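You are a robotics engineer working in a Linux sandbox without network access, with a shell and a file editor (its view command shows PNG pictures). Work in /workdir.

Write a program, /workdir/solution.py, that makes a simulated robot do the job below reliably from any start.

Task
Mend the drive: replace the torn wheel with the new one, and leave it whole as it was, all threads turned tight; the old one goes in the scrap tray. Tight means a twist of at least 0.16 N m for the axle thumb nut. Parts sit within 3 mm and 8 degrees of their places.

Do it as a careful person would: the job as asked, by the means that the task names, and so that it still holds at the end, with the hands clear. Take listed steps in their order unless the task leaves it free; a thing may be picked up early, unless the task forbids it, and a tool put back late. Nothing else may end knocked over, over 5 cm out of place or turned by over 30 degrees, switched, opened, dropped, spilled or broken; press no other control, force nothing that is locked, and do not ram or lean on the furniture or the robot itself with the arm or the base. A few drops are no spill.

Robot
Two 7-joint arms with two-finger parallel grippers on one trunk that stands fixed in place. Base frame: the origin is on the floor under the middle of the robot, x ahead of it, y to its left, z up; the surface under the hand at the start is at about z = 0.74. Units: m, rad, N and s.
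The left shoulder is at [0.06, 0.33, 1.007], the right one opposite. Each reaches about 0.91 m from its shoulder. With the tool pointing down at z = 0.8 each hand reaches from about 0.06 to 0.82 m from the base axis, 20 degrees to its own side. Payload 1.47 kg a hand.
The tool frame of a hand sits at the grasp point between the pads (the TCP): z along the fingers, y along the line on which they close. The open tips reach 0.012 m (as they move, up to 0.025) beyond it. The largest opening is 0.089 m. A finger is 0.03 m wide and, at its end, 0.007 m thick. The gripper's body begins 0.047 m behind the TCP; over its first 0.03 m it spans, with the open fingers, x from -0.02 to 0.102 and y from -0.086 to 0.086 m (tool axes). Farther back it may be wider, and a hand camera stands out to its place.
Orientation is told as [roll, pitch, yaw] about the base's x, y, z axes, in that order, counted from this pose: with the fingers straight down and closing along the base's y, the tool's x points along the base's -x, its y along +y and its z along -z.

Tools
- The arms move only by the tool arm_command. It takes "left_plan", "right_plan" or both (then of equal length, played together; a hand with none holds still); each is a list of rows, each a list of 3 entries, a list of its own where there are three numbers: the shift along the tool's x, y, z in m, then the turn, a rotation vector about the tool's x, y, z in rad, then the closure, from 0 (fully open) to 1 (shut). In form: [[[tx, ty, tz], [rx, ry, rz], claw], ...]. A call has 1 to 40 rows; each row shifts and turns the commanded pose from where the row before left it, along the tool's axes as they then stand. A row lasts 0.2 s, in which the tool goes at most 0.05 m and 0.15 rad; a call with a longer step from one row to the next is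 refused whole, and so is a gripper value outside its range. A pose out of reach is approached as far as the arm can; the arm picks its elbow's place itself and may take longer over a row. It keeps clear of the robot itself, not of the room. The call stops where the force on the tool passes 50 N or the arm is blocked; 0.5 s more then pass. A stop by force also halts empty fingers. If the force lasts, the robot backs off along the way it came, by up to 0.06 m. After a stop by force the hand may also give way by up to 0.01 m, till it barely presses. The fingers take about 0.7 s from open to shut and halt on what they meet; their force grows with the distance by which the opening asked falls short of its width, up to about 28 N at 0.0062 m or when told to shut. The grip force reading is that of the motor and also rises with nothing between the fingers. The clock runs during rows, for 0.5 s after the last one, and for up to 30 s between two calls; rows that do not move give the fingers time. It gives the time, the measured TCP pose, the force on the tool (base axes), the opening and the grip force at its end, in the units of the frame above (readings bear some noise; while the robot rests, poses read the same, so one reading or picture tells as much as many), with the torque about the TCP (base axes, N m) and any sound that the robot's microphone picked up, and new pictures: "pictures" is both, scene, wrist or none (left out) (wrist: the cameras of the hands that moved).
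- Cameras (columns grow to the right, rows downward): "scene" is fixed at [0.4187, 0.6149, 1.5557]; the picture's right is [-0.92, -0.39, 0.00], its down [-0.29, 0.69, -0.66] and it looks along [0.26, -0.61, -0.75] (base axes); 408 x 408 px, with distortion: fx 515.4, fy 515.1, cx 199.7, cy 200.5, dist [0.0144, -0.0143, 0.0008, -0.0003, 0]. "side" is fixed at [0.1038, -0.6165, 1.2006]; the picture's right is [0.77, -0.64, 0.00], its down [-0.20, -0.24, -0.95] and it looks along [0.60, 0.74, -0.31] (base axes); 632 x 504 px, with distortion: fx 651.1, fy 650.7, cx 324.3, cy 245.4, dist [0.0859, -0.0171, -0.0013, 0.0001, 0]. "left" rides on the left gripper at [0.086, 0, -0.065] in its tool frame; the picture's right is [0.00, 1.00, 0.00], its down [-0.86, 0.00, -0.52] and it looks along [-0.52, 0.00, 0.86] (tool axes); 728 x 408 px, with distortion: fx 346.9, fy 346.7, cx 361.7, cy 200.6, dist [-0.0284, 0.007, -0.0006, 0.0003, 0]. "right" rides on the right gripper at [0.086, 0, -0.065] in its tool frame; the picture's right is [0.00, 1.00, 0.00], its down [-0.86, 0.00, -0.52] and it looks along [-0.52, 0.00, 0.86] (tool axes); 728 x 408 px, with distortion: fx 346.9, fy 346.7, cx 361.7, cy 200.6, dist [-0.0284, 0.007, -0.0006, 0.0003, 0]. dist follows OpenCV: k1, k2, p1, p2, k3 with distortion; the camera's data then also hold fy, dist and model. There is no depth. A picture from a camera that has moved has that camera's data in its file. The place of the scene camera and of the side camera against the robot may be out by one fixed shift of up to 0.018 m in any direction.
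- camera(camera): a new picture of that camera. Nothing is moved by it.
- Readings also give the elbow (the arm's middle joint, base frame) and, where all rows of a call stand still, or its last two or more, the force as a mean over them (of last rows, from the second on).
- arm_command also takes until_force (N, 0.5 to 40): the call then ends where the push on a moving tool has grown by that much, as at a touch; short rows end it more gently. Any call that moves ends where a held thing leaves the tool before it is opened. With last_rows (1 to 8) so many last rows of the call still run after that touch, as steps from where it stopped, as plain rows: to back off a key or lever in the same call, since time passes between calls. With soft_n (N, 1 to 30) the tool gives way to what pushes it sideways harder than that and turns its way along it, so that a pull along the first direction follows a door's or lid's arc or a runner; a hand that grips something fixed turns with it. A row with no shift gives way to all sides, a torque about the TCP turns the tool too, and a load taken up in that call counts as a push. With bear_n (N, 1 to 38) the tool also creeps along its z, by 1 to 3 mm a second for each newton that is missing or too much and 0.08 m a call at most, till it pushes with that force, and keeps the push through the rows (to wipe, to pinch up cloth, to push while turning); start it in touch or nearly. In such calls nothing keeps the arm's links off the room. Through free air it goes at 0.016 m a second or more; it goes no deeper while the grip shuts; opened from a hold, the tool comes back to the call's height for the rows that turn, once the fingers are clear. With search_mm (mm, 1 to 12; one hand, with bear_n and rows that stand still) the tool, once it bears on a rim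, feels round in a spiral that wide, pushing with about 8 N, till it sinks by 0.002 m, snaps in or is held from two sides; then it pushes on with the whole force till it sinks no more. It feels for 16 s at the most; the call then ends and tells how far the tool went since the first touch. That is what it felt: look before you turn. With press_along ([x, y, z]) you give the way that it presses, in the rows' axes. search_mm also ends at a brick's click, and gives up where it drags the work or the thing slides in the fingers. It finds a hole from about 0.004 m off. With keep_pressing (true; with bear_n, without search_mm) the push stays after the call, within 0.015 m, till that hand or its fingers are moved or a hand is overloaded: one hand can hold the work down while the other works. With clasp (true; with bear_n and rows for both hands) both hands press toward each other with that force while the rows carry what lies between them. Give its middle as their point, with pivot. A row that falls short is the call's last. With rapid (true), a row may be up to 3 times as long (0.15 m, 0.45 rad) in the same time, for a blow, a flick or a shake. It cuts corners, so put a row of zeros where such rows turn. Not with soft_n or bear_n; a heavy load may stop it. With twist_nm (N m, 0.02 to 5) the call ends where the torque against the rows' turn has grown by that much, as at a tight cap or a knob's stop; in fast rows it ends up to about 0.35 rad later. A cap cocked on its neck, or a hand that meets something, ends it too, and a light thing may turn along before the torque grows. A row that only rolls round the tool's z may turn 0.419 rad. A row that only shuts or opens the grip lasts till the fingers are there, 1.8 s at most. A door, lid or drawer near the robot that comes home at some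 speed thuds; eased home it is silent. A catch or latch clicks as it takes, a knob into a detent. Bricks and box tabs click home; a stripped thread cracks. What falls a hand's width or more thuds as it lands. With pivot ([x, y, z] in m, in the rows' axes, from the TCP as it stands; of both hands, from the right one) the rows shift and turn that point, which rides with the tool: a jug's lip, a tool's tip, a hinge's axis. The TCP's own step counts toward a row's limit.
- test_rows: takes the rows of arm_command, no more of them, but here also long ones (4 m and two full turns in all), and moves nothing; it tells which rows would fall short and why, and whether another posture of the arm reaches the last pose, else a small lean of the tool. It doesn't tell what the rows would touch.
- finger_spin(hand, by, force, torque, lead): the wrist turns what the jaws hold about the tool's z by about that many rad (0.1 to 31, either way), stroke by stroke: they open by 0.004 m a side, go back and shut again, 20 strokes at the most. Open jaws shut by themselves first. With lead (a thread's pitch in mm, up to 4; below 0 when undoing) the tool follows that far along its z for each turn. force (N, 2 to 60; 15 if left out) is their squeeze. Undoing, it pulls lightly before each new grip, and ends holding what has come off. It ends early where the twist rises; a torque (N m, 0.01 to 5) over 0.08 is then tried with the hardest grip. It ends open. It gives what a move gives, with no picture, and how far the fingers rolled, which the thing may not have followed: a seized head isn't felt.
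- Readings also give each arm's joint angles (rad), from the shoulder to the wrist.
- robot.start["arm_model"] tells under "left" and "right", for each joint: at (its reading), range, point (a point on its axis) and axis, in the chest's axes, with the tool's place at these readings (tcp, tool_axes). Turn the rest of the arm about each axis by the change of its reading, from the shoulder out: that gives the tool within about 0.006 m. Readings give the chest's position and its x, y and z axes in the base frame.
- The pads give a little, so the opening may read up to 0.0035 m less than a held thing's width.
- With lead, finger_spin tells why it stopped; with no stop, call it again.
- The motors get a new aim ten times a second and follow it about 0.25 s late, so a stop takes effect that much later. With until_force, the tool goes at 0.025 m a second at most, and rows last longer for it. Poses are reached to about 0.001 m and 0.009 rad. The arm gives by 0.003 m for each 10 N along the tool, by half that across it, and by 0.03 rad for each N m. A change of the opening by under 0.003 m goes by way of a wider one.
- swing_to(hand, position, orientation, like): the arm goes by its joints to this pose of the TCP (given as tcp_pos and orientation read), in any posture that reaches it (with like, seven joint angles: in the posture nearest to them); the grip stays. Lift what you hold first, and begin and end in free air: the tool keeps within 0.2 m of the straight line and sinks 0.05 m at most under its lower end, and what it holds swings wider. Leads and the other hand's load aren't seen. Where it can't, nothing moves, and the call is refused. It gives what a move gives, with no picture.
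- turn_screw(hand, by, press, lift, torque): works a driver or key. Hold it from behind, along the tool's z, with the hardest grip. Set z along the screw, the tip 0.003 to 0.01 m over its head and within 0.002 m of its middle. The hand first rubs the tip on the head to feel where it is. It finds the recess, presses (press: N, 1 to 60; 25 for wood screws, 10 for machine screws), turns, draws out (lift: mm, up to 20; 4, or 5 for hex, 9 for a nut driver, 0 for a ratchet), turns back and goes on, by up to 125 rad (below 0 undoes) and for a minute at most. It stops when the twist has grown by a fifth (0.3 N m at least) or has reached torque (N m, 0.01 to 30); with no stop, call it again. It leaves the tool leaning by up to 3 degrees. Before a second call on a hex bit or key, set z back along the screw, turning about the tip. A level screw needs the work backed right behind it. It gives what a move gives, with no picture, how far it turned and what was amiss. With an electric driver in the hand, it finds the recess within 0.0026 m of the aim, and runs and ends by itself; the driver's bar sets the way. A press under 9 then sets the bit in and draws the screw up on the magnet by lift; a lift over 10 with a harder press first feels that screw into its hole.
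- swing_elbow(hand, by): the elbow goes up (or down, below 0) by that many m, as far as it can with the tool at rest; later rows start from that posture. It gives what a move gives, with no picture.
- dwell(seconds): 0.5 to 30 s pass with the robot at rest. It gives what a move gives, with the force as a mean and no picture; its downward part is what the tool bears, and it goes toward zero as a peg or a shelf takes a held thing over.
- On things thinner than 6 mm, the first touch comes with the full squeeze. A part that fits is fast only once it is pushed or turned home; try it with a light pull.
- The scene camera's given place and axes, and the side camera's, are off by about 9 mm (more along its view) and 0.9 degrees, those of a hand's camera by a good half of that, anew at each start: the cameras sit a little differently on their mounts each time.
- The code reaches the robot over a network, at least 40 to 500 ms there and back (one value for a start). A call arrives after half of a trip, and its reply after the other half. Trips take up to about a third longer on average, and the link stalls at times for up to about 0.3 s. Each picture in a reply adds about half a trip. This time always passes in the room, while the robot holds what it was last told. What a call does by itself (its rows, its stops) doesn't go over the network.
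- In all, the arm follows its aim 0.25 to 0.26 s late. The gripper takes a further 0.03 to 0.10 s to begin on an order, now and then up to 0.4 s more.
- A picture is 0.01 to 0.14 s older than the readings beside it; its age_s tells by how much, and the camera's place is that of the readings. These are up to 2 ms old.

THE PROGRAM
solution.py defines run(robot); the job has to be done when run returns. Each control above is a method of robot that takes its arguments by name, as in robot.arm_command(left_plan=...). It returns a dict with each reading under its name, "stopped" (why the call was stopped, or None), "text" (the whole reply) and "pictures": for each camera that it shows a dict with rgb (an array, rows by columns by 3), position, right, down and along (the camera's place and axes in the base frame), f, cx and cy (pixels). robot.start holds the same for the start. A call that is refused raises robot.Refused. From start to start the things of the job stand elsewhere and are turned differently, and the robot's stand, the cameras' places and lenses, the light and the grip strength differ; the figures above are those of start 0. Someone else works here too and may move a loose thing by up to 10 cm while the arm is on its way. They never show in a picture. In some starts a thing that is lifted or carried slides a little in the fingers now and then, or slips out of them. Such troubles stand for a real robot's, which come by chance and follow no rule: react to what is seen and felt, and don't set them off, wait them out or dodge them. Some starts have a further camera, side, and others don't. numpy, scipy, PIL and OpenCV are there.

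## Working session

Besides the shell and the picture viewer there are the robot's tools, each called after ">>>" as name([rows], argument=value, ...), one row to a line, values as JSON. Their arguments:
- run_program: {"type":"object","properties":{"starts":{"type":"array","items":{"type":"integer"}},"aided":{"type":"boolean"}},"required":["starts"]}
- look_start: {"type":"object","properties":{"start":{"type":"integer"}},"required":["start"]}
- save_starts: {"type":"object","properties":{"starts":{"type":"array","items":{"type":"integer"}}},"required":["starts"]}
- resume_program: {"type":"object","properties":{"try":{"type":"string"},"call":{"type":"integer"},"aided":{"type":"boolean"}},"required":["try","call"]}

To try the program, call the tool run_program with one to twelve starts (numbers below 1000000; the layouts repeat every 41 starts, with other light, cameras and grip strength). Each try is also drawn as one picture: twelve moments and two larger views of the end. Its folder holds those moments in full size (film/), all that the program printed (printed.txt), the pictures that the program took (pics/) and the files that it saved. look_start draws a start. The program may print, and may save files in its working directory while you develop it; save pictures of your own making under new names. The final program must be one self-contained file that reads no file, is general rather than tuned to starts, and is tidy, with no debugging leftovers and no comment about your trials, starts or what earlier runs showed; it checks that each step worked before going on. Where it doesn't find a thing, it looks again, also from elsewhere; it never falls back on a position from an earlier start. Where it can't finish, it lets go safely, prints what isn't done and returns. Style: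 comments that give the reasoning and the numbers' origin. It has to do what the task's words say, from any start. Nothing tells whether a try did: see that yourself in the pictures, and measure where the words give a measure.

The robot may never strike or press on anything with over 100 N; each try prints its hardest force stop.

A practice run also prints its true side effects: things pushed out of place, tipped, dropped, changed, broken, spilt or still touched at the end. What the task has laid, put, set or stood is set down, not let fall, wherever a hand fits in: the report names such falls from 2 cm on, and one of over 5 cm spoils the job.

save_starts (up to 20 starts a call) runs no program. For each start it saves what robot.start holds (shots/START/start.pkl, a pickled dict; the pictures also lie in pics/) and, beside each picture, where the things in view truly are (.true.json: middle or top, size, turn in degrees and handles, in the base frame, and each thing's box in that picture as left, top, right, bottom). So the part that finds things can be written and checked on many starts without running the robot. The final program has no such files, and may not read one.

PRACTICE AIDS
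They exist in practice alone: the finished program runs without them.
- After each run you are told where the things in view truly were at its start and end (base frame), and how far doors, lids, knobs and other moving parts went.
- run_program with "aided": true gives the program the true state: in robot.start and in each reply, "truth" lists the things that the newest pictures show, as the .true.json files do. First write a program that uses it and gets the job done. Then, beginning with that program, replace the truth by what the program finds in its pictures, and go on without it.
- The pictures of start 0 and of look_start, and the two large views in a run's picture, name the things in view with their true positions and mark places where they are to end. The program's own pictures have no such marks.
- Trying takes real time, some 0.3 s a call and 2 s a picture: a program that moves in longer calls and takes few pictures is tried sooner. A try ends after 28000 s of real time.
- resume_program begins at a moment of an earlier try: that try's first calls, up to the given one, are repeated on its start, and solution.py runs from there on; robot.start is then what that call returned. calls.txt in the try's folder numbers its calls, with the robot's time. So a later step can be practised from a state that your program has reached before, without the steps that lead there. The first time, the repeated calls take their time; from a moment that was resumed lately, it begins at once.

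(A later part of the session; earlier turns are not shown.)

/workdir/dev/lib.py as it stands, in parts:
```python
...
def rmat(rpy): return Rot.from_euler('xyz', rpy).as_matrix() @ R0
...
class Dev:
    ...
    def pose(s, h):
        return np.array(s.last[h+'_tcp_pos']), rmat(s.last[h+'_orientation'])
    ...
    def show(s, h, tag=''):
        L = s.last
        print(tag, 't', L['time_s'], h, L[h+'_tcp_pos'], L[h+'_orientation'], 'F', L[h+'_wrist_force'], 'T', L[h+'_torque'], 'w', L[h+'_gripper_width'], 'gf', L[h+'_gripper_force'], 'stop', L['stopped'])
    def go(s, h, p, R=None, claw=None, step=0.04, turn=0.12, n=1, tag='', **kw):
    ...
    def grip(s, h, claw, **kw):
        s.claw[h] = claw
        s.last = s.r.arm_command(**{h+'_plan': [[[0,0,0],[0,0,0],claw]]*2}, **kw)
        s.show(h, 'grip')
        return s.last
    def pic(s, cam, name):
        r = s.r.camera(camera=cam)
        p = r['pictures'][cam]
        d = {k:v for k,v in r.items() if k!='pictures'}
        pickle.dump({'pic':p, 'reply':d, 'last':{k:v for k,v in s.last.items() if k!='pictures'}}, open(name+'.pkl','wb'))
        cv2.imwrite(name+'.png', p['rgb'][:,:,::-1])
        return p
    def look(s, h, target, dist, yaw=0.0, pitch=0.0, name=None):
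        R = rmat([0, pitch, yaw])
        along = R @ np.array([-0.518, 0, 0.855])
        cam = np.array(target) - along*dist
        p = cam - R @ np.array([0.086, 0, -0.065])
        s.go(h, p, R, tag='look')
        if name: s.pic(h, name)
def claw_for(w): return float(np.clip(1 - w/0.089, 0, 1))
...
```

```bash
cd /workdir/runs/004_start0; cat calls.txt | tr '\n' ';'; echo; grep -E "^touch|^spin|rolled|strokes|^\{|thumb" printed.txt | cut -c1-420; sed -n '/^touch 0.089/,/chest axes/p' printed.txt | head -40
```

```text
1 1.9 s arm_command;2 4.2 s arm_command;3 5.4 s arm_command;4 10.8 s arm_command;5 11.8 s arm_command;6 12.8 s arm_command;7 17.5 s arm_command;8 18.5 s arm_command;9 20.1 s arm_command;10 24.1 s arm_command;11 25.2 s arm_command;12 26.3 s arm_command;13 29.9 s arm_command;14 30.9 s arm_command;15 32.4 s arm_command;16 35.9 s arm_command;17 37.0 s arm_command;18 38.5 s arm_command;19 41.8 s arm_command;20 42.8 s arm_command;21 43.8 s arm_command;22 47.2 s arm_command;23 48.3 s arm_command;24 49.8 s arm_command;25 53.1 s arm_command;26 54.2 s arm_command;27 55.8 s arm_command;28 57.9 s arm_command;29 59.1 s arm_command;30 60.1 s arm_command;31 60.5 s camera;32 61.0 s test_rows;33 114.0 s finger_spin;34 114.3 s camera;35 175.8 s finger_spin;36 176.1 s camera;37 238.8 s finger_spin;38 239.0 s camera;39 258.6 s finger_spin;40 258.9 s camera;41 259.3 s camera;
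touch 0.089 t 10.8 left [0.3989, 0.2486, 0.7526] [-0.005, -0.002, 0.501] F [1.4, 0.6, 0.7] T [0.0, 0.02, 0.02] w 0.0888 gf 0.1 stop stopped in row 23 (left hand): the force on the tool changed by as much as was asked; the commanded pose now lies on the row's line, as far along as the tool got
touch 0.070 t 17.5 left [0.3998, 0.2497, 0.7589] [0.003, -0.002, 0.499] F [-0.5, -0.7, 0.3] T [-0.01, -0.02, 0.01] w 0.07 gf 0.1 stop stopped in row 19 (left hand): the force on the tool changed by as much as was asked; the commanded pose now lies on the row's line, as far along as the tool got
touch 0.055 t 24.1 left [0.3999, 0.2491, 0.7621] [0.002, -0.002, 0.499] F [-0.4, -0.3, 0.1] T [0.0, -0.01, 0.0] w 0.0545 gf 0.1 stop stopped in row 16 (left hand): the force on the tool changed by as much as was asked; the commanded pose now lies on the row's line, as far along as the tool got
touch 0.046 t 29.9 left [0.4015, 0.2486, 0.7636] [0.004, 0.005, 0.499] F [0.2, 0.9, -0.5] T [-0.02, 0.02, 0.01] w 0.0459 gf 0.1 stop stopped in row 14 (left hand): the force on the tool changed by as much as was asked; the commanded pose now lies on the row's line, as far along as the tool got
touch 0.038 t 35.9 left [0.4008, 0.2481, 0.7644] [-0.007, -0.002, 0.499] F [0.3, -0.1, 0.3] T [-0.01, 0.02, -0.05] w 0.0382 gf 0.0 stop stopped in row 13 (left hand): the force on the tool changed by as much as was asked; the commanded pose now lies on the row's line, as far along as the tool got
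touch 0.030 t 41.8 left [0.4012, 0.2499, 0.7652] [0.002, 0.005, 0.499] F [-0.2, 0.4, 0.7] T [0.02, -0.02, -0.04] w 0.0301 gf 0.1 stop stopped in row 12 (left hand): the force on the tool changed by as much as was asked; the commanded pose now lies on the row's line, as far along as the tool got
touch 0.015 t 47.2 left [0.4008, 0.2485, 0.7652] [0.002, -0.002, 0.499] F [0.4, -0.6, 0.2] T [0.0, -0.02, 0.02] w 0.0148 gf 0.3 stop stopped in row 13 (left hand): the force on the tool changed by as much as was asked; the commanded pose now lies on the row's line, as far along as the tool got
touch 0.000 t 53.1 left [0.4007, 0.2497, 0.7644] [0.005, 0.002, 0.496] F [0.5, -0.1, 0.7] T [-0.02, 0.02, 0.01] w 0.0001 gf 22.8 stop stopped in row 13 (left hand): the force on the tool changed by as much as was asked; the commanded pose now lies on the row's line, as far along as the tool got
{'stopped': None, 'text': 'left hand would fall short: row 1, 2 (row 1: joint 7 at its end (1 is at the shoulder); short by 0.0 m and 0.855 rad; another posture of the arm reaches the last pose)', 'left hand would fall short': 'row 1, 2 (row 1: joint 7 at its end (1 is at the shoulder); short by 0.0 m and 0.855 rad; another posture of the arm reaches the last pose)', 'truth': [{'name': 'new wheel', 'centre': [0.754, 
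fingers rolled: -12.566
strokes: 5 time_s: 114.0
spin t 114.0 left [0.5645, 0.0195, 0.8672] [0.0, 0.0, -2.147] F [0.4, -0.4, -0.4] T [-0.01, -0.02, -0.01] w 0.0481 gf 0.1 stop None
[{'name': 'axle thumb nut', 'centre': [0.565, 0.02, 0.849], 'size': [0.032, 0.032, 0.016], 'yaw': -91.0, 'tilt': 0, 'foot_top_z': [0.841, 0.857]}, {'name': 'torn wheel', 'centre': [0.565, 0.02, 0.809], 'size': [0.115, 0.116, 0.034], 'yaw': -90.0, 'tilt': 0, 'foot_top_z': [0.792, 0.826]}]
fingers rolled: -12.566
strokes: 6 time_s: 175.8
spin t 175.8 left [0.5652, 0.0199, 0.8707] [-0.012, -0.003, -2.148] F [0.4, 0.2, 0.5] T [-0.01, 0.0, 0.02] w 0.0481 gf 0.0 stop None
[{'name': 'axle thumb nut', 'centre': [0.565, 0.02, 0.851], 'size': [0.032, 0.032, 0.016], 'yaw': -91.0, 'tilt': 0, 'foot_top_z': [0.843, 0.859]}, {'name': 'torn wheel', 'centre': [0.565, 0.02, 0.809], 'size': [0.115, 0.116, 0.034], 'yaw': -90.0, 'tilt': 0, 'foot_top_z': [0.792, 0.826]}]
fingers rolled: -12.566
strokes: 6 time_s: 238.8
spin t 238.8 left [0.5654, 0.0204, 0.8736] [-0.004, -0.002, -2.161] F [0.2, -0.4, 0.8] T [0.02, 0.01, -0.01] w 0.0481 gf 0.1 stop None
[{'name': 'axle thumb nut', 'centre': [0.565, 0.02, 0.854], 'size': [0.032, 0.032, 0.016], 'yaw': -91.0, 'tilt': 0, 'foot_top_z': [0.846, 0.862]}, {'name': 'torn wheel', 'centre': [0.565, 0.02, 0.809], 'size': [0.115, 0.116, 0.034], 'yaw': -90.0, 'tilt': 0, 'foot_top_z': [0.792, 0.826]}]
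fingers rolled: -4.887
strokes: 3
spin t 258.6 left [0.5651, 0.0201, 0.8802] [0.002, 0.009, -0.414] F [0.5, 0.9, 0.1] T [0.02, -0.02, -0.01] w 0.0321 gf 27.8 stop it has come off its thread and is still held
[{'name': 'axle thumb nut', 'centre': [0.564, 0.021, 0.861], 'size': [0.032, 0.032, 0.016], 'yaw': -171.0, 'tilt': 1, 'foot_top_z': [0.852, 0.869]}, {'name': 'torn wheel', 'centre': [0.565, 0.02, 0.809], 'size': [0.115, 0.116, 0.034], 'yaw': -90.0, 'tilt': 0, 'foot_top_z': [0.792, 0.826]}]
touch 0.089 t 10.8 left [0.3989, 0.2486, 0.7526] [-0.005, -0.002, 0.501] F [1.4, 0.6, 0.7] T [0.0, 0.02, 0.02] w 0.0888 gf 0.1 stop stopped in row 23 (left hand): the force on the tool changed by as much as was asked; the commanded pose now lies on the row's line, as far along as the tool got
time_s: 10.8
left_tcp_pos: [0.3989, 0.2486, 0.7526]
left_orientation: [-0.005, -0.002, 0.501]
left_wrist_force: [1.4, 0.6, 0.7]
left_torque: [0.0, 0.02, 0.02]
left_gripper_width: 0.0888
left_gripper_force: 0.1
left_joint angles: [0.483, 0.099, -0.234, 2.693, 0.075, 0.349, -2.463]
left_elbow: [0.1378, 0.304, 1.2933]
right_tcp_pos: [0.4005, -0.2993, 1.0013]
right_orientation: [0.0, 0.005, -0.497]
right_wrist_force: [-0.2, -0.1, -0.1]
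right_torque: [0.0, -0.01, 0.01]
right_gripper_width: 0.089
right_gripper_force: 0.1
right_joint angles: [0.686, -0.525, -0.499, 2.367, -0.251, 1.258, -2.32]
right_elbow: [-0.008, -0.4168, 1.2859]
left joints allow a turn about the tool's z of: [0.524, -6.283]
chest position: [-0.0001, 0.0001, 1.0071]
chest axes: [[1.0, 0.0, 0.0], [0.0, 1.0, 0.0], [0.0, 0.0, 1.0]]
```

```bash
cd /workdir/runs/004_start0; python3 -c "
import cv2,numpy as np,glob
print(cv2.imread('film/05_'+glob.glob('film/05_*')[0].split('_')[-1]).shape)
L=[cv2.imread(n+'.png') for n in ['n0','n1']]
f=cv2.imread(sorted(glob.glob('film/*'))[-1]); g=cv2.imread(sorted(glob.glob('film/*'))[-2])
f=cv2.resize(f,(728,int(728*f.shape[0]/f.shape[1]))); g=cv2.resize(g,(728,f.shape[0]))
cv2.imwrite('/workdir/tmp/m.png',np.vstack([np.hstack(L),np.hstack([f,g])]))
"
```

```text
(400, 640, 3)
```

View /workdir/tmp/m.png

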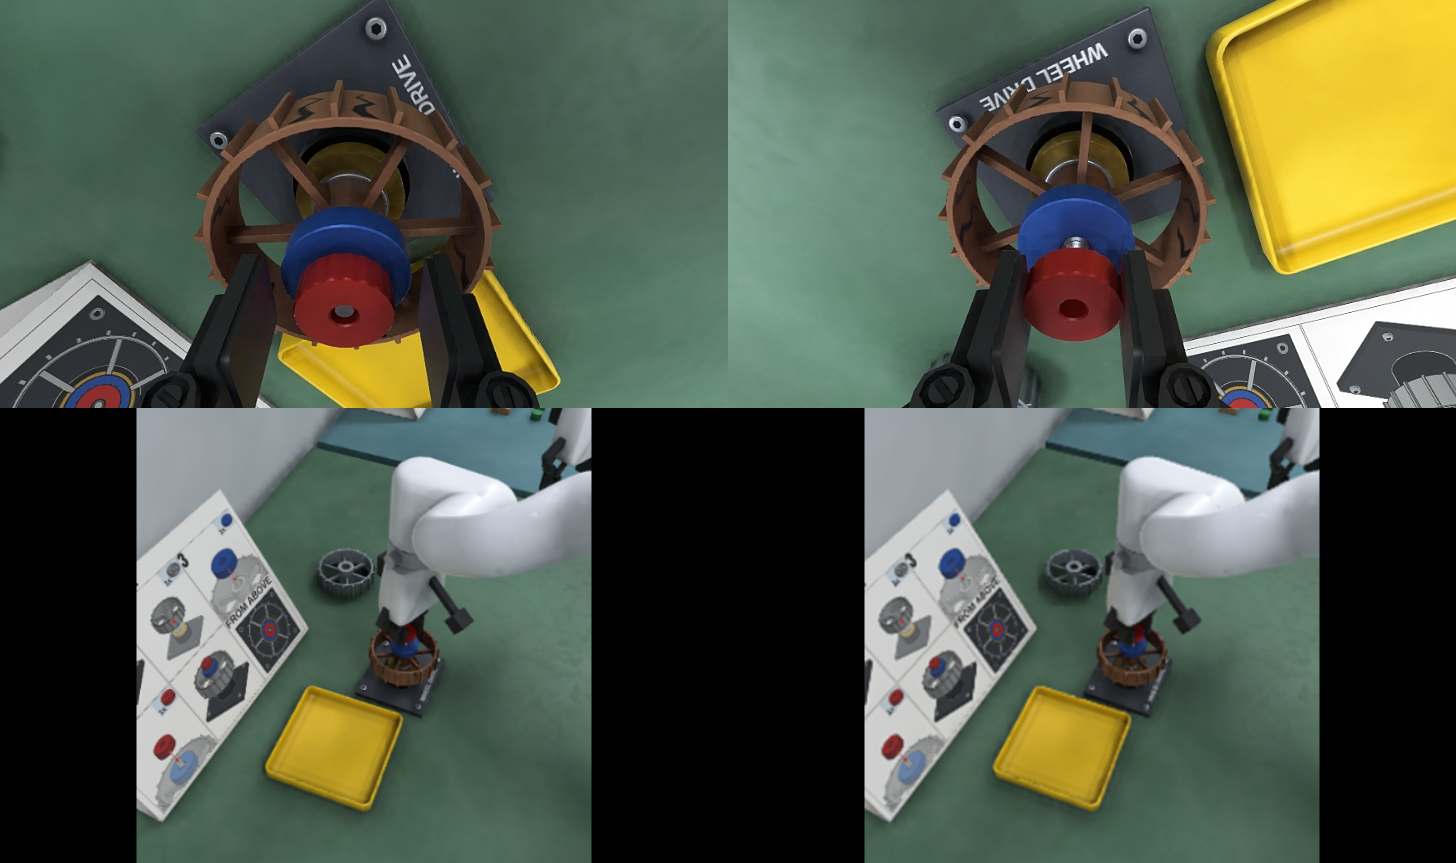

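```bash
cd /workdir; cat > dev/e3.py <<'EOF'
def tr(robot, names):
    r = robot.camera(camera='scene'); print([ (t['name'],t['centre'],t['yaw'],t['tilt']) for t in r['truth'] if t['name'] in names])
def run(robot):
    d = Dev(robot); h='left'
    A = np.array([0.565,0.02,0]); Z=np.array([0,0,1.0])
    d.go(h, A+Z*0.90)
    d.pic(h,'nut_up')
    # unwind wrist
    for y in [-1.5,-3.0,1.8,1.0]:
        d.go(h, A+Z*0.90, rmat([0,0,y]))
    R = rmat([0,0,1.0])
    d.pic(h,'nut_up2')
    d.go(h, [0.45,0.16,0.90], R)
    d.go(h, [0.45,0.16,0.775], R)
    d.go(h, [0.45,0.16,0.755], R, n=20, until_force=3, tag='set nut')
    d.grip(h, claw_for(0.045))
    d.go(h, [0.45,0.16,0.82], R)
    d.pic(h,'nut_table')
    d.go(h, [0.45,0.16,0.90], R)
    d.go(h, A+Z*0.90, R, claw=claw_for(0.06))
    d.pic(h,'disc_on')
    d.go(h, A+Z*0.851, R)
    d.go(h, A+Z*0.851, R)
    d.grip(h, 1.0)
    d.pic(h,'disc_grip')
    d.go(h, A+Z*0.895, R, n=10, until_force=8)
    d.pic(h,'disc_up')
    tr(robot, ['clamp disc','axle thumb nut'])
    d.go(h, [0.45,0.26,0.895], R)
    d.go(h, [0.45,0.26,0.775], R)
    d.go(h, [0.45,0.26,0.755], R, n=20, until_force=3, tag='set disc')
    d.grip(h, claw_for(0.06))
    d.go(h, [0.45,0.26,0.82], R)
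    d.pic(h,'disc_table')
    d.go(h, [0.45,0.26,0.90], R)
    d.go(h, A+Z*0.90, R, claw=claw_for(0.044))
    d.pic(h,'wheel_on')
    d.go(h, A+Z*0.855, R)
    d.go(h, A+Z*0.82, R, n=30, until_force=3, tag='spokes')
    d.pic(h,'wheel_touch')
    z = d.pose(h)[0][2]+0.003
    d.go(h, A+Z*z, R)
    d.grip(h, 1.0)
    print(robot.dwell(seconds=2)['text'][:400])
    d.pic(h,'wheel_grip')
    d.go(h, A+Z*(z+0.07), R, n=20, until_force=10)
    print(robot.dwell(seconds=2)['text'][:400])
    d.pic(h,'wheel_up')
    tr(robot, ['torn wheel'])
    T = np.array([0.612,0.193,0])
    d.go(h, T+Z*(z+0.07), R)
    d.go(h, T+Z*(z-0.035), R)
    d.go(h, T+Z*(z-0.06), R, n=20, until_force=3, tag='set wheel')
    d.grip(h, claw_for(0.044))
    d.go(h, T+Z*0.9, R)
    d.grip(h, 0)
    d.look(h, A+Z*0.82, 0.15, 1.0, 0.0, 'axle_a')
    d.look(h, A+Z*0.82, 0.15, 0.3, 0.0, 'axle_b')
    d.look(h, A+Z*0.82, 0.15, 0.3, 0.4, 'axle_c')
    d.look(h, A+Z*0.82, 0.18, 0.3, -0.0)
    d.look(h, A+Z*0.82, 0.16, 0.3, -0.6, 'axle_d')
EOF
cat dev/lib.py dev/e3.py > solution.py
```

```text
(no output)
```

>>> resume_program(try="004_start0", call=39, aided=true)

```text
start 0: the program ran to its end; ended at 354 s after 58 calls; force stops 0; side effects: none; picture: runs/005_start0/film.png
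truly, at the start (base frame, m): new wheel middle [0.754, -0.174, 0.757], turned -62.0 degrees; clamp disc middle [0.565, 0.02, 0.832], turned -90.0 degrees; axle thumb nut middle [0.565, 0.02, 0.846], turned -90.0 degrees; torn wheel middle [0.565, 0.02, 0.809], turned -90.0 degrees; scrap top [0.612, 0.193, 0.744], turned -88.0 degrees; scrap tray middle [0.612, 0.193, 0.752], turned -88.0 degrees
truly, at the end (base frame, m): new wheel middle [0.754, -0.174, 0.757], turned -62.0 degrees; clamp disc middle [0.45, 0.258, 0.746], turned -90.0 degrees; axle thumb nut middle [0.449, 0.159, 0.748], turned -90.0 degrees; torn wheel middle [0.613, 0.194, 0.761], turned -93.0 degrees; scrap top [0.612, 0.193, 0.744], turned -88.0 degrees; scrap tray middle [0.612, 0.193, 0.752], turned -88.0 degrees; leaflet middle [0.873, 0.185, 0.873], turned -94.0 degrees
, 1.005]
left_wrist_force: [-0.5, 1.0, 0.3]
left_mean force: [-0.25, 0.42, -0.09]
left_torque: [0.07, 0.02, 0.0]
left_gripper_width: 0.0302
left_gripper_force: 28.1
left_joint angles: [0.347, 0.56, 0.246, 1.663, -0.166, 0.942, -1.48]
left_elbow: [0.2434, 0.2469, 1.2287]
right_tcp_pos: [0.4005, -0.2993, 1.0011]
right
 t 326.7 left [0.5641, 0.0189, 0.9104] [0.0, 0.0, 0.997] F [1.3, -1.2, -0.9] T [0.01, -0.01, 0.01] w 0.0302 gf 27.9 stop None
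time_s: 329.6
left_tcp_pos: [0.5642, 0.0191, 0.9107]
left_orientation: [0.0, 0.0, 0.997]
left_wrist_force: [0.8, 0.6, -1.9]
left_mean force: [0.12, 0.13, -1.44]
left_torque: [0.02, 0.01, 0.02]
left_gripper_width: 0.0302
left_gripper_force: 28.3
left_joint angles: [0.333, 0.473, 0.271, 1.59, -0.136, 1.098, -1.506]
left_elbow: [0.2221, 0.2592, 1.2444]
right_tcp_pos: [0.4006, -0.2993, 1.0011]
right_o
[('torn wheel', [0.564, 0.019, 0.88], -93.0, 0)]
 t 333.1 left [0.6117, 0.1926, 0.9112] [0.0, 0.004, 1.0] F [0.6, -0.8, -1.8] T [-0.01, 0.01, -0.01] w 0.0302 gf 28.0 stop None
 t 334.5 left [0.6117, 0.1935, 0.8043] [-0.003, -0.004, 1.002] F [0.0, -0.1, -0.5] T [-0.04, 0.0, 0.01] w 0.0302 gf 27.4 stop None
set wheel t 337.1 left [0.6133, 0.1938, 0.7918] [0.0, -0.002, 1.002] F [0.4, -0.1, 0.0] T [0.05, 0.05, 0.0] w 0.0302 gf 27.9 stop stopped in row 9 (left hand): the force on the tool changed by as much as was asked; the commanded pose now lies on the row's line, as far along as the tool got
grip t 339.4 left [0.6139, 0.1951, 0.7918] [0.0, -0.002, 1.002] F [0.1, 0.5, 0.2] T [-0.01, 0.0, 0.01] w 0.0435 gf 0.0 stop None
 t 341.0 left [0.6104, 0.1935, 0.9003] [-0.002, -0.004, 1.002] F [1.0, -0.5, 0.9] T [-0.02, -0.01, 0.03] w 0.0435 gf 0.0 stop None
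grip t 342.6 left [0.6104, 0.1935, 0.8998] [0.0, -0.002, 1.002] F [-0.2, 0.1, -0.3] T [-0.01, -0.02, 0.0] w 0.0887 gf 0.0 stop None
look t 344.4 left [0.5702, 0.0294, 0.8831] [0.0, -0.002, 0.998] F [0.5, 0.0, 1.0] T [-0.05, 0.0, -0.01] w 0.0887 gf 0.1 stop None
look t 346.9 left [0.5722, 0.019, 0.8848] [-0.005, 0.005, 0.3] F [0.8, -0.3, 0.7] T [-0.01, 0.01, -0.01] w 0.0887 gf 0.0 stop None
look t 349.0 left [0.5962, 0.0288, 0.8752] [-0.004, 0.399, 0.295] F [-0.8, 0.3, -0.1] T [0.05, -0.03, -0.05] w 0.0887 gf 0.1 stop None
look t 351.3 left [0.5571, 0.0184, 0.9092] [0.004, 0.002, 0.297] F [0.0, -0.4, -0.2] T [0.0, -0.03, 0.05] w 0.0887 gf 0.0 stop None
look t 353.4 left [0.5297, 0.0087, 0.8821] [-0.001, -0.604, 0.305] F [0.0, -0.3, -0.4] T [-0.04, -0.02, -0.04] w 0.0887 gf 0.1 stop None
```

```bash
cd /workdir/runs/005_start0; grep -E "^set|^spokes|^grip|^\[|mean force" printed.txt | cut -c1-170; python3 -c "
import cv2,numpy as np,glob
L=[cv2.imread(n+'.png')[:,120:608] for n in ['nut_up2','nut_table','disc_on','disc_up','disc_table','wheel_on','wheel_grip','wheel_up','axle_a','axle_b','axle_c','axle_d']]
cv2.imwrite('/workdir/tmp/m.png',np.vstack([np.hstack(L[r*3:r*3+3]) for r in range(4)]))
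"
```

```text
set nut t 279.7 left [0.4496, 0.1595, 0.7676] [0.0, -0.003, 1.002] F [0.2, 0.2, 0.3] T [0.0, 0.0, -0.02] w 0.032 gf 27.8 stop stopped in row 9 (left hand): the force on t
grip t 281.9 left [0.4498, 0.16, 0.7677] [0.004, 0.003, 1.002] F [0.3, 0.7, 0.5] T [-0.03, 0.01, 0.01] w 0.0445 gf 0.1 stop None
grip t 291.2 left [0.5649, 0.0211, 0.8509] [0.002, -0.003, 0.993] F [-0.1, -0.6, 1.0] T [-0.03, 0.01, -0.04] w 0.046 gf 27.8 stop None
[('clamp disc', [0.565, 0.019, 0.875], -90.0, 1), ('axle thumb nut', [0.449, 0.159, 0.748], -90.0, 0)]
set disc t 302.5 left [0.4506, 0.2588, 0.7649] [0.002, -0.002, 0.996] F [-0.1, 0.5, -0.5] T [-0.02, -0.01, -0.01] w 0.046 gf 28.1 stop stopped in row 13 (left hand): the 
grip t 303.9 left [0.4506, 0.2588, 0.7649] [0.002, -0.002, 0.996] F [-0.1, 0.2, -0.5] T [-0.02, 0.06, 0.0] w 0.0599 gf 0.0 stop None
spokes t 315.5 left [0.5658, 0.0202, 0.8365] [-0.002, 0.002, 0.997] F [0.3, 0.2, 0.5] T [0.01, 0.05, 0.0] w 0.0441 gf 0.0 stop stopped in row 19 (left hand): the force on
grip t 318.6 left [0.565, 0.02, 0.8398] [0.005, -0.004, 1.005] F [0.2, 0.9, -0.6] T [-0.01, 0.02, -0.01] w 0.0302 gf 28.4 stop None
left_mean force: [-0.25, 0.42, -0.09]
left_mean force: [0.12, 0.13, -1.44]
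[('torn wheel', [0.564, 0.019, 0.88], -93.0, 0)]
set wheel t 337.1 left [0.6133, 0.1938, 0.7918] [0.0, -0.002, 1.002] F [0.4, -0.1, 0.0] T [0.05, 0.05, 0.0] w 0.0302 gf 27.9 stop stopped in row 9 (left hand): the force 
grip t 339.4 left [0.6139, 0.1951, 0.7918] [0.0, -0.002, 1.002] F [0.1, 0.5, 0.2] T [-0.01, 0.0, 0.01] w 0.0435 gf 0.0 stop None
grip t 342.6 left [0.6104, 0.1935, 0.8998] [0.0, -0.002, 1.002] F [-0.2, 0.1, -0.3] T [-0.01, -0.02, 0.0] w 0.0887 gf 0.0 stop None
```

View /workdir/tmp/m.png

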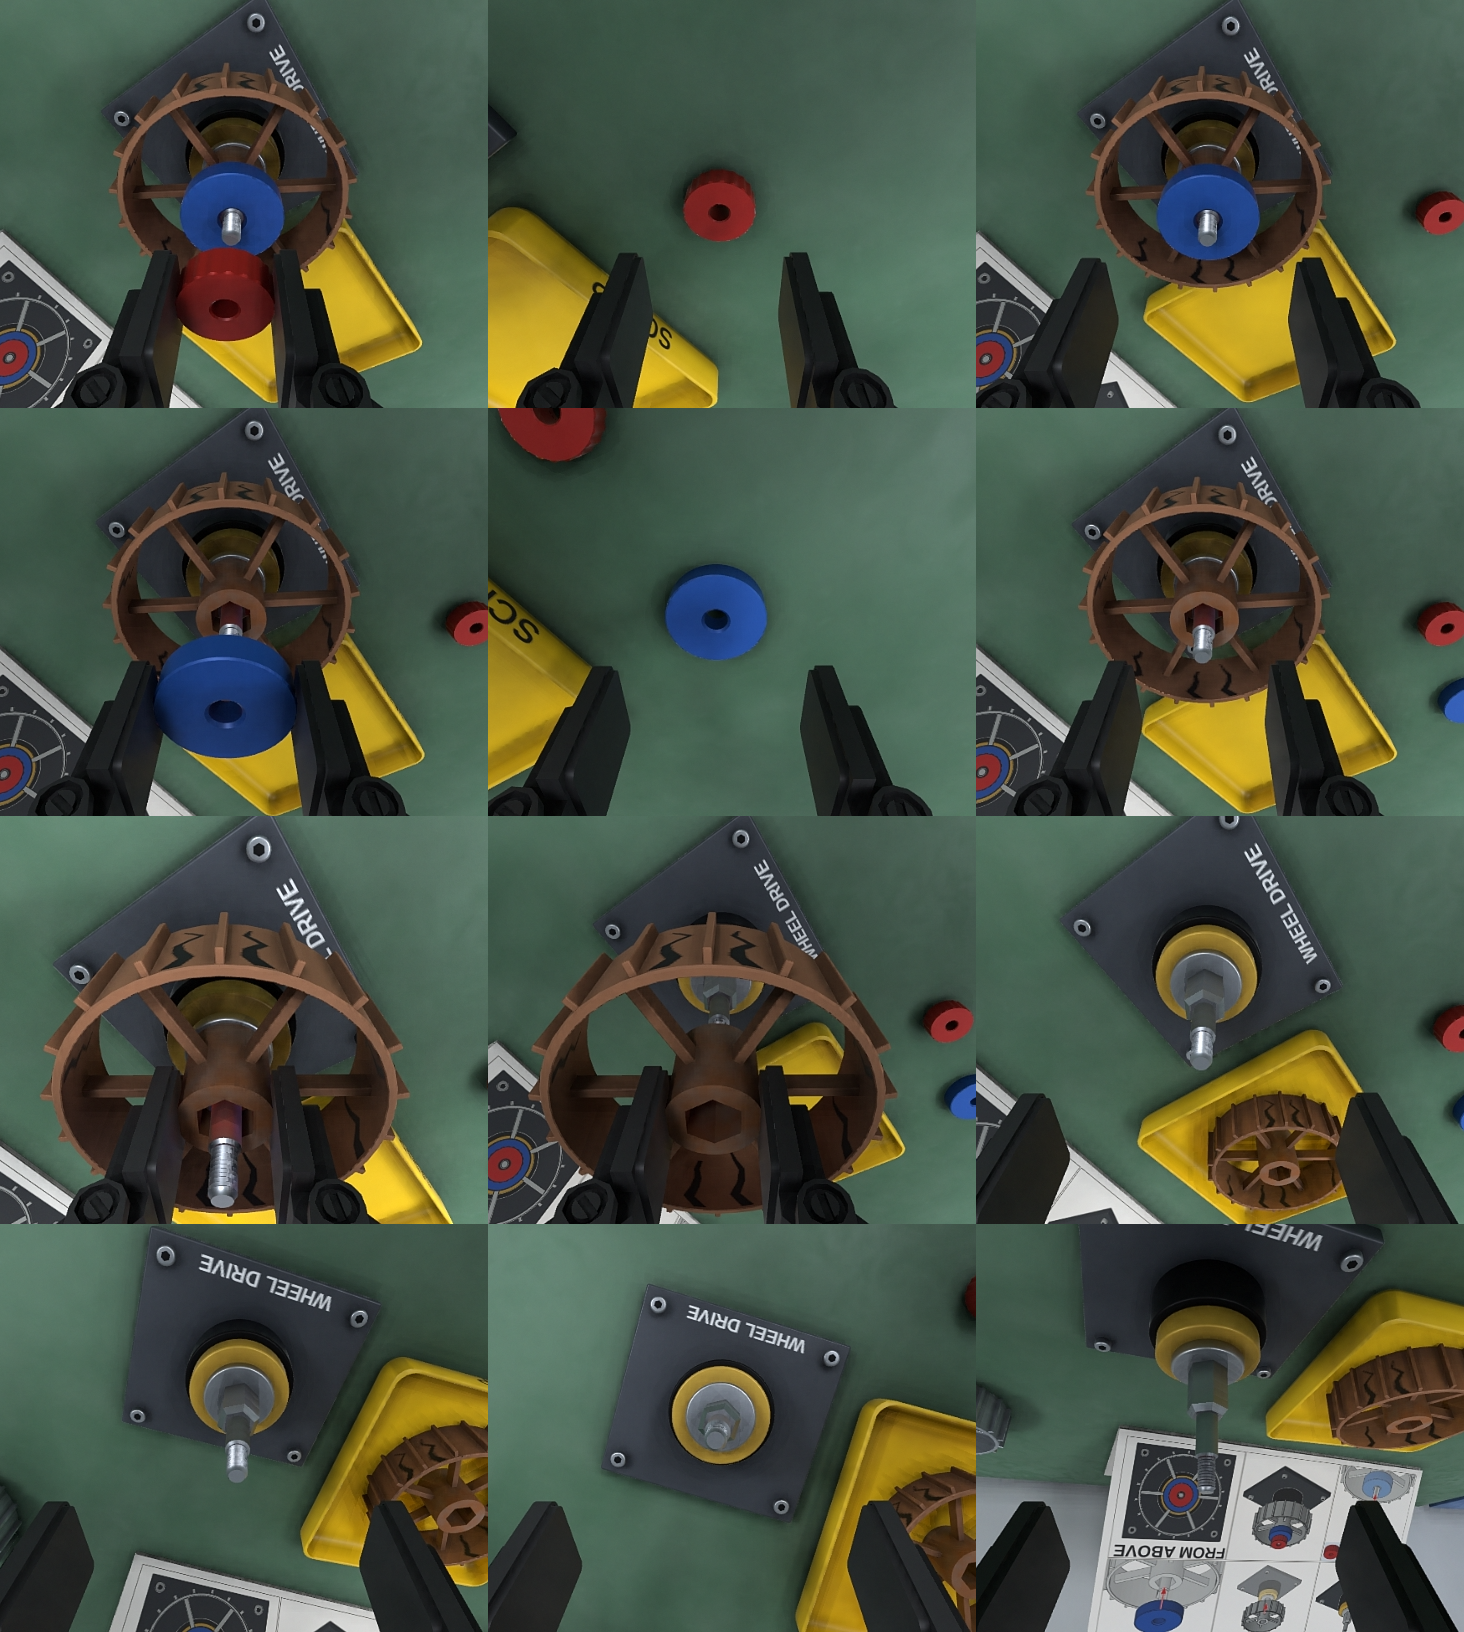

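```bash
cd /workdir; cat > dev/e4.py <<'EOF'
def tr(robot, names, cam='scene'):
    r = robot.camera(camera=cam); print([ (t['name'],t['centre'],t['yaw'],t['tilt']) for t in r['truth'] if t['name'] in names])
def tail(r): return r['text'].split('chest axes')[1].split('\n',1)[-1].replace('\n',' | ')
def run(robot):
    d = Dev(robot); h='left'
    A = np.array([0.565,0.02,0]); Z=np.array([0,0,1.0])
    d.go(h, [0.45,0.3,1.0], rmat([0,0,1.0]))
    h='right'; W=np.array([0.754,-0.174,0])
    R = rmat([0,0,-0.5])
    d.go(h, W+Z*0.85, R, claw=claw_for(0.044))
    d.pic(h,'new_above')
    d.go(h, W+Z*0.788, R)
    d.go(h, W+Z*0.788, R)
    d.grip(h,1.0)
    d.pic(h,'new_grip')
    d.go(h, W+Z*0.82, R)
    d.pic(h,'new_up')
    d.go(h, [0.66,-0.10,0.91], R)
    R = rmat([0,0,-0.5-np.radians(28)])
    d.go(h, A+Z*0.91, R)
    d.go(h, A+Z*0.91, R)
    d.pic(h,'new_over'); tr(robot,['new wheel'])
    d.go(h, A+Z*0.83, R, n=40, until_force=6, tag='insert')
    d.pic(h,'new_in'); tr(robot,['new wheel'])
    p,R = d.pose(h)
    for a in [0.3,-0.6,0.3]:
        d.last = robot.arm_command(right_plan=[[[0,0,0],[0,0,a/30],1.0]]*30, twist_nm=0.15); d.show(h,'twist'); tr(robot,['new wheel'])
    d.go(h,p,R)
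    d.grip(h, claw_for(0.044))
    d.go(h, A+Z*0.9)
    d.go(h, [0.42,-0.3,1.0], rmat([0,0,-0.5]))
    tr(robot,['new wheel'])
    h='left'; R = rmat([0,0,1.0]); P=np.array([0.45,0.258,0])
    d.go(h, P+Z*0.80, R, claw=claw_for(0.06))
    d.go(h, P+Z*0.7655, R)
    d.go(h, P+Z*0.7655, R)
    d.grip(h,1.0)
    d.go(h, P+Z*0.885, R)
    d.go(h, A+Z*0.885, R)
    d.go(h, A+Z*0.885, R); tr(robot,['clamp disc'],h)
    d.go(h, A+Z*0.845, R, n=30, until_force=5, tag='insert disc')
    tr(robot,['clamp disc'],h)
    d.grip(h, claw_for(0.06))
    d.go(h, A+Z*0.89, R)
    P=np.array([0.449,0.159,0])
    d.go(h, P+Z*0.89, R, claw=claw_for(0.046))
    d.go(h, P+Z*0.768, R)
    d.go(h, P+Z*0.768, R)
    d.grip(h,1.0)
    d.go(h, P+Z*0.89, R)
    d.go(h, A+Z*0.89, R)
    d.go(h, A+Z*0.89, R); tr(robot,['axle thumb nut'],h)
    d.go(h, A+Z*0.865, R, n=25, until_force=4, tag='insert nut')
    d.pic(h,'nut_on'); tr(robot,['axle thumb nut'],h)
    for k in range(6):
        d.last = robot.finger_spin(hand='left', by=6.28*(1 if k<2 else 3), force=15, lead=1.25, torque=0.25)
        print(tail(d.last)); d.show('left','spin')
        tr(robot,['axle thumb nut','new wheel'],h)
        if d.last['stopped']: break
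    d.pic(h,'nut_tight')
EOF
cat dev/lib.py dev/e4.py > solution.py; tail -3 runs/005_start0/calls.txt
```

```text
95 351.3 s arm_command
96 353.4 s arm_command
97 353.7 s camera
```

>>> resume_program(try="005_start0", call=97, aided=true)

```text
start 0: the program ran to its end; ended at 609 s after 60 calls; force stops 0; side effects: none; picture: runs/006_start0/film.png
truly, at the start (base frame, m): new wheel middle [0.754, -0.174, 0.757], turned -62.0 degrees; clamp disc middle [0.565, 0.02, 0.832], turned -90.0 degrees; axle thumb nut middle [0.565, 0.02, 0.846], turned -90.0 degrees; torn wheel middle [0.565, 0.02, 0.809], turned -90.0 degrees; scrap top [0.612, 0.193, 0.744], turned -88.0 degrees; scrap tray middle [0.612, 0.193, 0.752], turned -88.0 degrees
truly, at the end (base frame, m): new wheel middle [0.565, 0.02, 0.809], turned -87.0 degrees; clamp disc middle [0.565, 0.02, 0.832], turned -89.0 degrees; axle thumb nut middle [0.565, 0.02, 0.846], turned -88.0 degrees; torn wheel middle [0.613, 0.194, 0.761], turned -93.0 degrees; scrap top [0.612, 0.193, 0.744], turned -88.0 degrees; scrap tray middle [0.612, 0.193, 0.752], turned -88.0 degrees; leaflet middle [0.873, 0.185, 0.873], turned -94.0 degrees
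7 gf 0.1 stop None
 t 425.7 left [0.4502, 0.1588, 0.8931] [0.0, 0.002, 0.998] F [-0.3, 0.5, 0.2] T [0.0, -0.01, -0.03] w 0.0463 gf 0.0 stop None
 t 427.4 left [0.4478, 0.1592, 0.7681] [0.003, -0.003, 1.0] F [0.1, -0.2, -0.6] T [-0.02, 0.0, 0.02] w 0.0463 gf 0.1 stop None
 t 428.4 left [0.4502, 0.1589, 0.7684] [0.003, -0.003, 1.0] F [-0.2, 0.6, -0.4] T [-0.02, 0.0, 0.03] w 0.0463 gf 0.1 stop None
grip t 430.1 left [0.4501, 0.1589, 0.7683] [0.003, -0.003, 1.0] F [-0.2, 0.1, 0.6] T [0.01, 0.0, -0.04] w 0.0319 gf 27.7 stop None
 t 431.9 left [0.4488, 0.1606, 0.8892] [0.001, 0.002, 1.002] F [0.2, -0.2, 0.0] T [-0.02, 0.03, -0.01] w 0.0319 gf 28.0 stop None
 t 433.7 left [0.5648, 0.0195, 0.8904] [-0.002, 0.0, 1.002] F [0.4, 0.7, -0.9] T [0.01, 0.04, -0.03] w 0.0319 gf 27.9 stop None
 t 434.7 left [0.5645, 0.0208, 0.8896] [-0.004, 0.0, 1.002] F [0.4, -0.2, 0.3] T [-0.01, 0.01, 0.02] w 0.0319 gf 27.9 stop None
[('axle thumb nut', [0.564, 0.02, 0.87], -90.0, 2)]
insert nut t 439.7 left [0.5651, 0.0204, 0.8739] [-0.002, 0.0, 1.002] F [0.6, 0.3, 1.2] T [-0.02, -0.03, -0.01] w 0.0319 gf 27.9 stop stopped in row 18 (left hand): the force on the tool changed by as much as was asked; the commanded pose now lies on the row's line, as far along as the tool got
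[('axle thumb nut', [0.565, 0.02, 0.854], -90.0, 0)]
fingers rolled: 6.283 | strokes: 4
spin t 469.2 left [0.5649, 0.0194, 0.8732] [0.007, -0.002, 0.995] F [-0.3, -0.5, -0.6] T [0.03, -0.02, 0.0] w 0.0481 gf 0.1 stop None
[('new wheel', [0.565, 0.02, 0.809], -87.0, 0), ('axle thumb nut', [0.565, 0.02, 0.853], -90.0, 0)]
fingers rolled: 6.283 | strokes: 4
spin t 498.5 left [0.5653, 0.02, 0.8717] [0.016, -0.007, 1.0] F [0.2, -0.1, -0.3] T [-0.01, 0.04, -0.02] w 0.0481 gf 0.1 stop None
[('new wheel', [0.565, 0.02, 0.809], -87.0, 0), ('axle thumb nut', [0.565, 0.02, 0.851], -89.0, 0)]
fingers rolled: 17.279 | strokes: 7
spin t 561.3 left [0.5652, 0.0198, 0.8685] [0.014, 0.005, -0.565] F [-0.3, 0.7, -0.3] T [-0.01, -0.01, -0.04] w 0.0476 gf 0.0 stop None
[('new wheel', [0.565, 0.02, 0.809], -87.0, 0), ('axle thumb nut', [0.565, 0.02, 0.848], 4.0, 0)]
fingers rolled: 7.679 | strokes: 5 | stopped: the twist at the wrist rose to the torque asked for
spin t 607.8 left [0.5649, 0.0194, 0.8682] [-0.011, -0.019, 1.871] F [-1.0, 0.5, 0.8] T [0.01, 0.03, 0.01] w 0.0471 gf 0.0 stop the twist at the wrist rose to the torque asked for
[('new wheel', [0.565, 0.02, 0.809], -87.0, 0), ('axle thumb nut', [0.565, 0.02, 0.846], -88.0, 0)]
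```

```bash
cd /workdir/runs/006_start0; grep -vE "^ t " printed.txt | cut -c1-330
```

```text
grip t 365.1 right [0.7548, -0.1741, 0.7878] [-0.002, -0.002, -0.499] F [0.2, 0.3, 0.4] T [0.01, -0.01, 0.03] w 0.03 gf 28.1 stop None
[('new wheel', [0.564, 0.021, 0.879], -87.0, 0)]
insert t 382.7 right [0.5648, 0.0196, 0.8399] [0.005, -0.003, -0.993] F [3.7, 0.1, -0.5] T [-0.05, -0.02, 0.0] w 0.03 gf 28.1 stop stopped in row 39 (right hand): the force on the tool changed by as much as was asked; the commanded pose now lies on the row's line, as far along as the tool got
[('new wheel', [0.565, 0.02, 0.809], -87.0, 0)]
twist t 387.2 right [0.565, 0.0197, 0.84] [0.002, -0.002, -1.112] F [1.7, 0.1, -1.3] T [-0.03, -0.03, 0.1] w 0.03 gf 27.4 stop stopped in row 14 (right hand): the torque grew by the amount asked; the commanded pose is now the measured one
[('new wheel', [0.565, 0.02, 0.809], -94.0, 0)]
twist t 390.2 right [0.5651, 0.0197, 0.8403] [0.0, -0.002, -0.974] F [-0.4, 1.2, -1.1] T [-0.03, 0.0, -0.1] w 0.03 gf 28.2 stop stopped in row 9 (right hand): the torque grew by the amount asked; the commanded pose is now the measured one
[('new wheel', [0.565, 0.02, 0.809], -86.0, 0)]
twist t 394.6 right [0.5652, 0.0197, 0.8406] [0.0, 0.0, -1.112] F [0.4, 1.6, -2.9] T [-0.04, 0.03, 0.07] w 0.03 gf 27.8 stop stopped in row 16 (right hand): the torque grew by the amount asked; the commanded pose is now the measured one
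[('new wheel', [0.565, 0.02, 0.81], -94.0, 0)]
grip t 397.6 right [0.5652, 0.0198, 0.8401] [0.007, -0.004, -0.995] F [0.0, 0.2, 0.0] T [0.02, 0.04, -0.02] w 0.0436 gf 0.1 stop None
[('new wheel', [0.565, 0.02, 0.809], -87.0, 0)]
grip t 409.0 left [0.4496, 0.2578, 0.7653] [-0.002, 0.0, 1.0] F [0.2, -0.5, 0.1] T [-0.02, -0.02, 0.05] w 0.0459 gf 27.9 stop None
[('clamp disc', [0.565, 0.02, 0.866], -90.0, 0)]
insert disc t 420.8 left [0.5649, 0.02, 0.8512] [0.0, 0.002, 1.006] F [-0.3, 0.6, 0.2] T [0.01, -0.05, -0.02] w 0.0459 gf 28.1 stop stopped in row 29 (left hand): the force on the tool changed by as much as was asked; the commanded pose now lies on the row's line, as far along as the tool got
[('clamp disc', [0.565, 0.02, 0.832], -89.0, 0)]
grip t 422.7 left [0.5649, 0.02, 0.8512] [0.0, 0.002, 1.006] F [0.0, -0.7, -0.3] T [-0.02, 0.0, 0.01] w 0.0597 gf 0.1 stop None
grip t 430.1 left [0.4501, 0.1589, 0.7683] [0.003, -0.003, 1.0] F [-0.2, 0.1, 0.6] T [0.01, 0.0, -0.04] w 0.0319 gf 27.7 stop None
[('axle thumb nut', [0.564, 0.02, 0.87], -90.0, 2)]
insert nut t 439.7 left [0.5651, 0.0204, 0.8739] [-0.002, 0.0, 1.002] F [0.6, 0.3, 1.2] T [-0.02, -0.03, -0.01] w 0.0319 gf 27.9 stop stopped in row 18 (left hand): the force on the tool changed by as much as was asked; the commanded pose now lies on the row's line, as far along as the tool got
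[('axle thumb nut', [0.565, 0.02, 0.854], -90.0, 0)]
fingers rolled: 6.283 | strokes: 4
spin t 469.2 left [0.5649, 0.0194, 0.8732] [0.007, -0.002, 0.995] F [-0.3, -0.5, -0.6] T [0.03, -0.02, 0.0] w 0.0481 gf 0.1 stop None
[('new wheel', [0.565, 0.02, 0.809], -87.0, 0), ('axle thumb nut', [0.565, 0.02, 0.853], -90.0, 0)]
fingers rolled: 6.283 | strokes: 4
spin t 498.5 left [0.5653, 0.02, 0.8717] [0.016, -0.007, 1.0] F [0.2, -0.1, -0.3] T [-0.01, 0.04, -0.02] w 0.0481 gf 0.1 stop None
[('new wheel', [0.565, 0.02, 0.809], -87.0, 0), ('axle thumb nut', [0.565, 0.02, 0.851], -89.0, 0)]
fingers rolled: 17.279 | strokes: 7
spin t 561.3 left [0.5652, 0.0198, 0.8685] [0.014, 0.005, -0.565] F [-0.3, 0.7, -0.3] T [-0.01, -0.01, -0.04] w 0.0476 gf 0.0 stop None
[('new wheel', [0.565, 0.02, 0.809], -87.0, 0), ('axle thumb nut', [0.565, 0.02, 0.848], 4.0, 0)]
fingers rolled: 7.679 | strokes: 5 | stopped: the twist at the wrist rose to the torque asked for
spin t 607.8 left [0.5649, 0.0194, 0.8682] [-0.011, -0.019, 1.871] F [-1.0, 0.5, 0.8] T [0.01, 0.03, 0.01] w 0.0471 gf 0.0 stop the twist at the wrist rose to the torque asked for
[('new wheel', [0.565, 0.02, 0.809], -87.0, 0), ('axle thumb nut', [0.565, 0.02, 0.846], -88.0, 0)]
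```

```bash
cd /workdir; cat runs/006_start0/calls.txt | sed -n '98,160p' | tr '\n' ';' | sed 's/arm_command/a/g'; cat > dev/e5.py <<'EOF'
def tr(robot, names, cam='scene'):
    r = robot.camera(camera=cam); print([ (t['name'],t['centre'],t['yaw'],t['tilt']) for t in r['truth'] if t['name'] in names])
def tail(r): return r['text'].split('chest axes')[1].split('\n',1)[-1].replace('\n',' | ')
def run(robot):
    d = Dev(robot); h='right'
    A = np.array([0.565,0.02,0]); Z=np.array([0,0,1.0])
    y0 = -0.5-np.radians(31)
    for off,dy in [((0.002,0),0),((0,0.0035),0),((-0.003,0.002),0),((0,0),5),((0,0),8),((0.001,0),-12),((0.006,0),0)]:
        print('---',off,dy)
        R = rmat([0,0,y0+np.radians(dy)]); B=A+np.array([*off,0])
        d.go(h, B+Z*0.90, R)
        d.go(h, B+Z*0.83, R, n=35, until_force=6, tag='insert')
        tr(robot,['new wheel'],h)
        if d.pose(h)[0][2]>0.842:
            d.last = robot.arm_command(right_plan=[[[0,0,0],[0,0,0],1.0]]*5, bear_n=10, search_mm=5); d.show(h,'search'); print(tail(d.last))
            tr(robot,['new wheel'],h)
        p,R=d.pose(h)
        d.go(h, [p[0],p[1],0.90], R, n=10, until_force=15)
EOF
cat dev/lib.py dev/e5.py > solution.py
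```

```text
98 356.4 s a;99 360.2 s a;100 360.6 s camera;101 362.7 s a;102 363.8 s a;103 365.1 s a;104 365.4 s camera;105 367.4 s a;106 367.7 s camera;107 369.7 s a;108 372.2 s a;109 373.2 s a;110 373.5 s camera;111 374.0 s camera;112 382.7 s a;113 383.0 s camera;114 383.4 s camera;115 387.2 s a;116 387.5 s camera;117 390.2 s a;118 390.5 s camera;119 394.6 s a;120 394.8 s camera;121 396.1 s a;122 397.6 s a;123 399.5 s a;124 402.4 s a;125 402.7 s camera;126 404.9 s a;127 405.9 s a;128 407.0 s a;129 409.0 s a;130 410.4 s a;131 412.8 s a;132 413.8 s a;133 414.1 s camera;134 420.8 s a;135 421.1 s camera;136 422.7 s a;137 423.7 s a;138 425.7 s a;139 427.4 s a;140 428.4 s a;141 430.1 s a;142 431.9 s a;143 433.7 s a;144 434.7 s a;145 435.1 s camera;146 439.7 s a;147 440.0 s camera;148 440.4 s camera;149 469.2 s finger_spin;150 469.5 s camera;151 498.5 s finger_spin;152 498.8 s camera;153 561.3 s finger_spin;154 561.6 s camera;155 607.8 s finger_spin;156 608.1 s camera;157 608.5 s camera;
```

>>> resume_program(try="006_start0", call=109, aided=true)

```text
start 0: the program ran to its end; ended at 497 s after 42 calls; force stops 0; side effects: wd wheel is still touched; picture: runs/007_start0/film.png
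truly, at the start (base frame, m): new wheel middle [0.754, -0.174, 0.757], turned -62.0 degrees; clamp disc middle [0.565, 0.02, 0.832], turned -90.0 degrees; axle thumb nut middle [0.565, 0.02, 0.846], turned -90.0 degrees; torn wheel middle [0.565, 0.02, 0.809], turned -90.0 degrees; scrap top [0.612, 0.193, 0.744], turned -88.0 degrees; scrap tray middle [0.612, 0.193, 0.752], turned -88.0 degrees
truly, at the end (base frame, m): new wheel middle [0.569, 0.019, 0.866], turned -89.0 degrees; clamp disc middle [0.45, 0.258, 0.746], turned -90.0 degrees; axle thumb nut middle [0.449, 0.159, 0.748], turned -90.0 degrees; torn wheel middle [0.613, 0.194, 0.761], turned -93.0 degrees; scrap top [0.612, 0.193, 0.744], turned -88.0 degrees; scrap tray middle [0.612, 0.193, 0.752], turned -88.0 degrees; leaflet middle [0.873, 0.185, 0.873], turned -94.0 degrees
k and bears again, or is held from two sides; the commanded pose is now the measured one
stopped in row 5 (right hand): it sank and bears again, or is held from two sides; the commanded pose is now the measured one
[('new wheel', [0.564, 0.02, 0.831], -83.0, 4)]
 t 464.9 right [0.5621, 0.0193, 0.9001] [0.056, -0.012, -0.927] F [-0.4, -0.6, -1.1] T [0.02, 0.01, 0.0] w 0.0299 gf 27.3 stop None
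--- (0.001, 0) -12
 t 466.3 right [0.566, 0.0198, 0.9005] [-0.003, 0.0, -1.248] F [0.4, -0.5, -0.6] T [0.03, 0.02, -0.01] w 0.0299 gf 27.6 stop None
insert t 471.2 right [0.5651, 0.0204, 0.8653] [-0.003, 0.0, -1.248] F [-0.8, -0.5, 0.1] T [-0.01, 0.02, -0.02] w 0.0299 gf 27.8 stop stopped in row 20 (right hand): the force on the tool changed by as much as was asked; the commanded pose now lies on the row's line, as far along as the tool got
[('new wheel', [0.565, 0.021, 0.832], -102.0, 1)]
search t 479.0 right [0.5622, 0.0178, 0.8652] [0.056, 0.019, -1.236] F [-0.5, 0.6, 0.7] T [0.03, 0.03, -0.04] w 0.0299 gf 27.9 stop stopped in row 5 (right hand): it sank and bears again, or is held from two sides; the commanded pose is now the measured one
stopped in row 5 (right hand): it sank and bears again, or is held from two sides; the commanded pose is now the measured one
[('new wheel', [0.564, 0.02, 0.832], -101.0, 3)]
 t 482.3 right [0.5617, 0.0185, 0.8996] [0.054, 0.019, -1.238] F [-0.7, -0.1, -1.1] T [0.02, 0.0, -0.02] w 0.0299 gf 28.2 stop None
--- (0.006, 0) 0
 t 483.5 right [0.571, 0.0199, 0.8998] [-0.005, 0.002, -1.037] F [-1.4, 1.2, -2.2] T [0.05, 0.07, 0.0] w 0.0299 gf 27.9 stop None
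insert t 485.9 right [0.5709, 0.02, 0.8877] [-0.002, 0.002, -1.04] F [-1.4, 0.6, -0.7] T [0.03, 0.07, -0.02] w 0.0299 gf 28.0 stop stopped in row 8 (right hand): the force on the tool changed by as much as was asked; the commanded pose now lies on the row's line, as far along as the tool got
[('new wheel', [0.571, 0.02, 0.854], -90.0, 1)]
search t 493.5 right [0.5691, 0.0196, 0.8677] [0.002, 0.002, -1.028] F [0.0, 0.7, 0.8] T [0.03, 0.04, 0.01] w 0.0299 gf 28.2 stop stopped in row 5 (right hand): it sank and bears again, or is held from two sides; the commanded pose is now the measured one
stopped in row 5 (right hand): it sank and bears again, or is held from two sides; the commanded pose is now the measured one
[('new wheel', [0.569, 0.02, 0.834], -89.0, 1)]
 t 496.8 right [0.5693, 0.018, 0.9] [0.002, 0.002, -1.028] F [-0.1, 0.3, -1.5] T [-0.01, 0.0, 0.01] w 0.0299 gf 27.8 stop None
```

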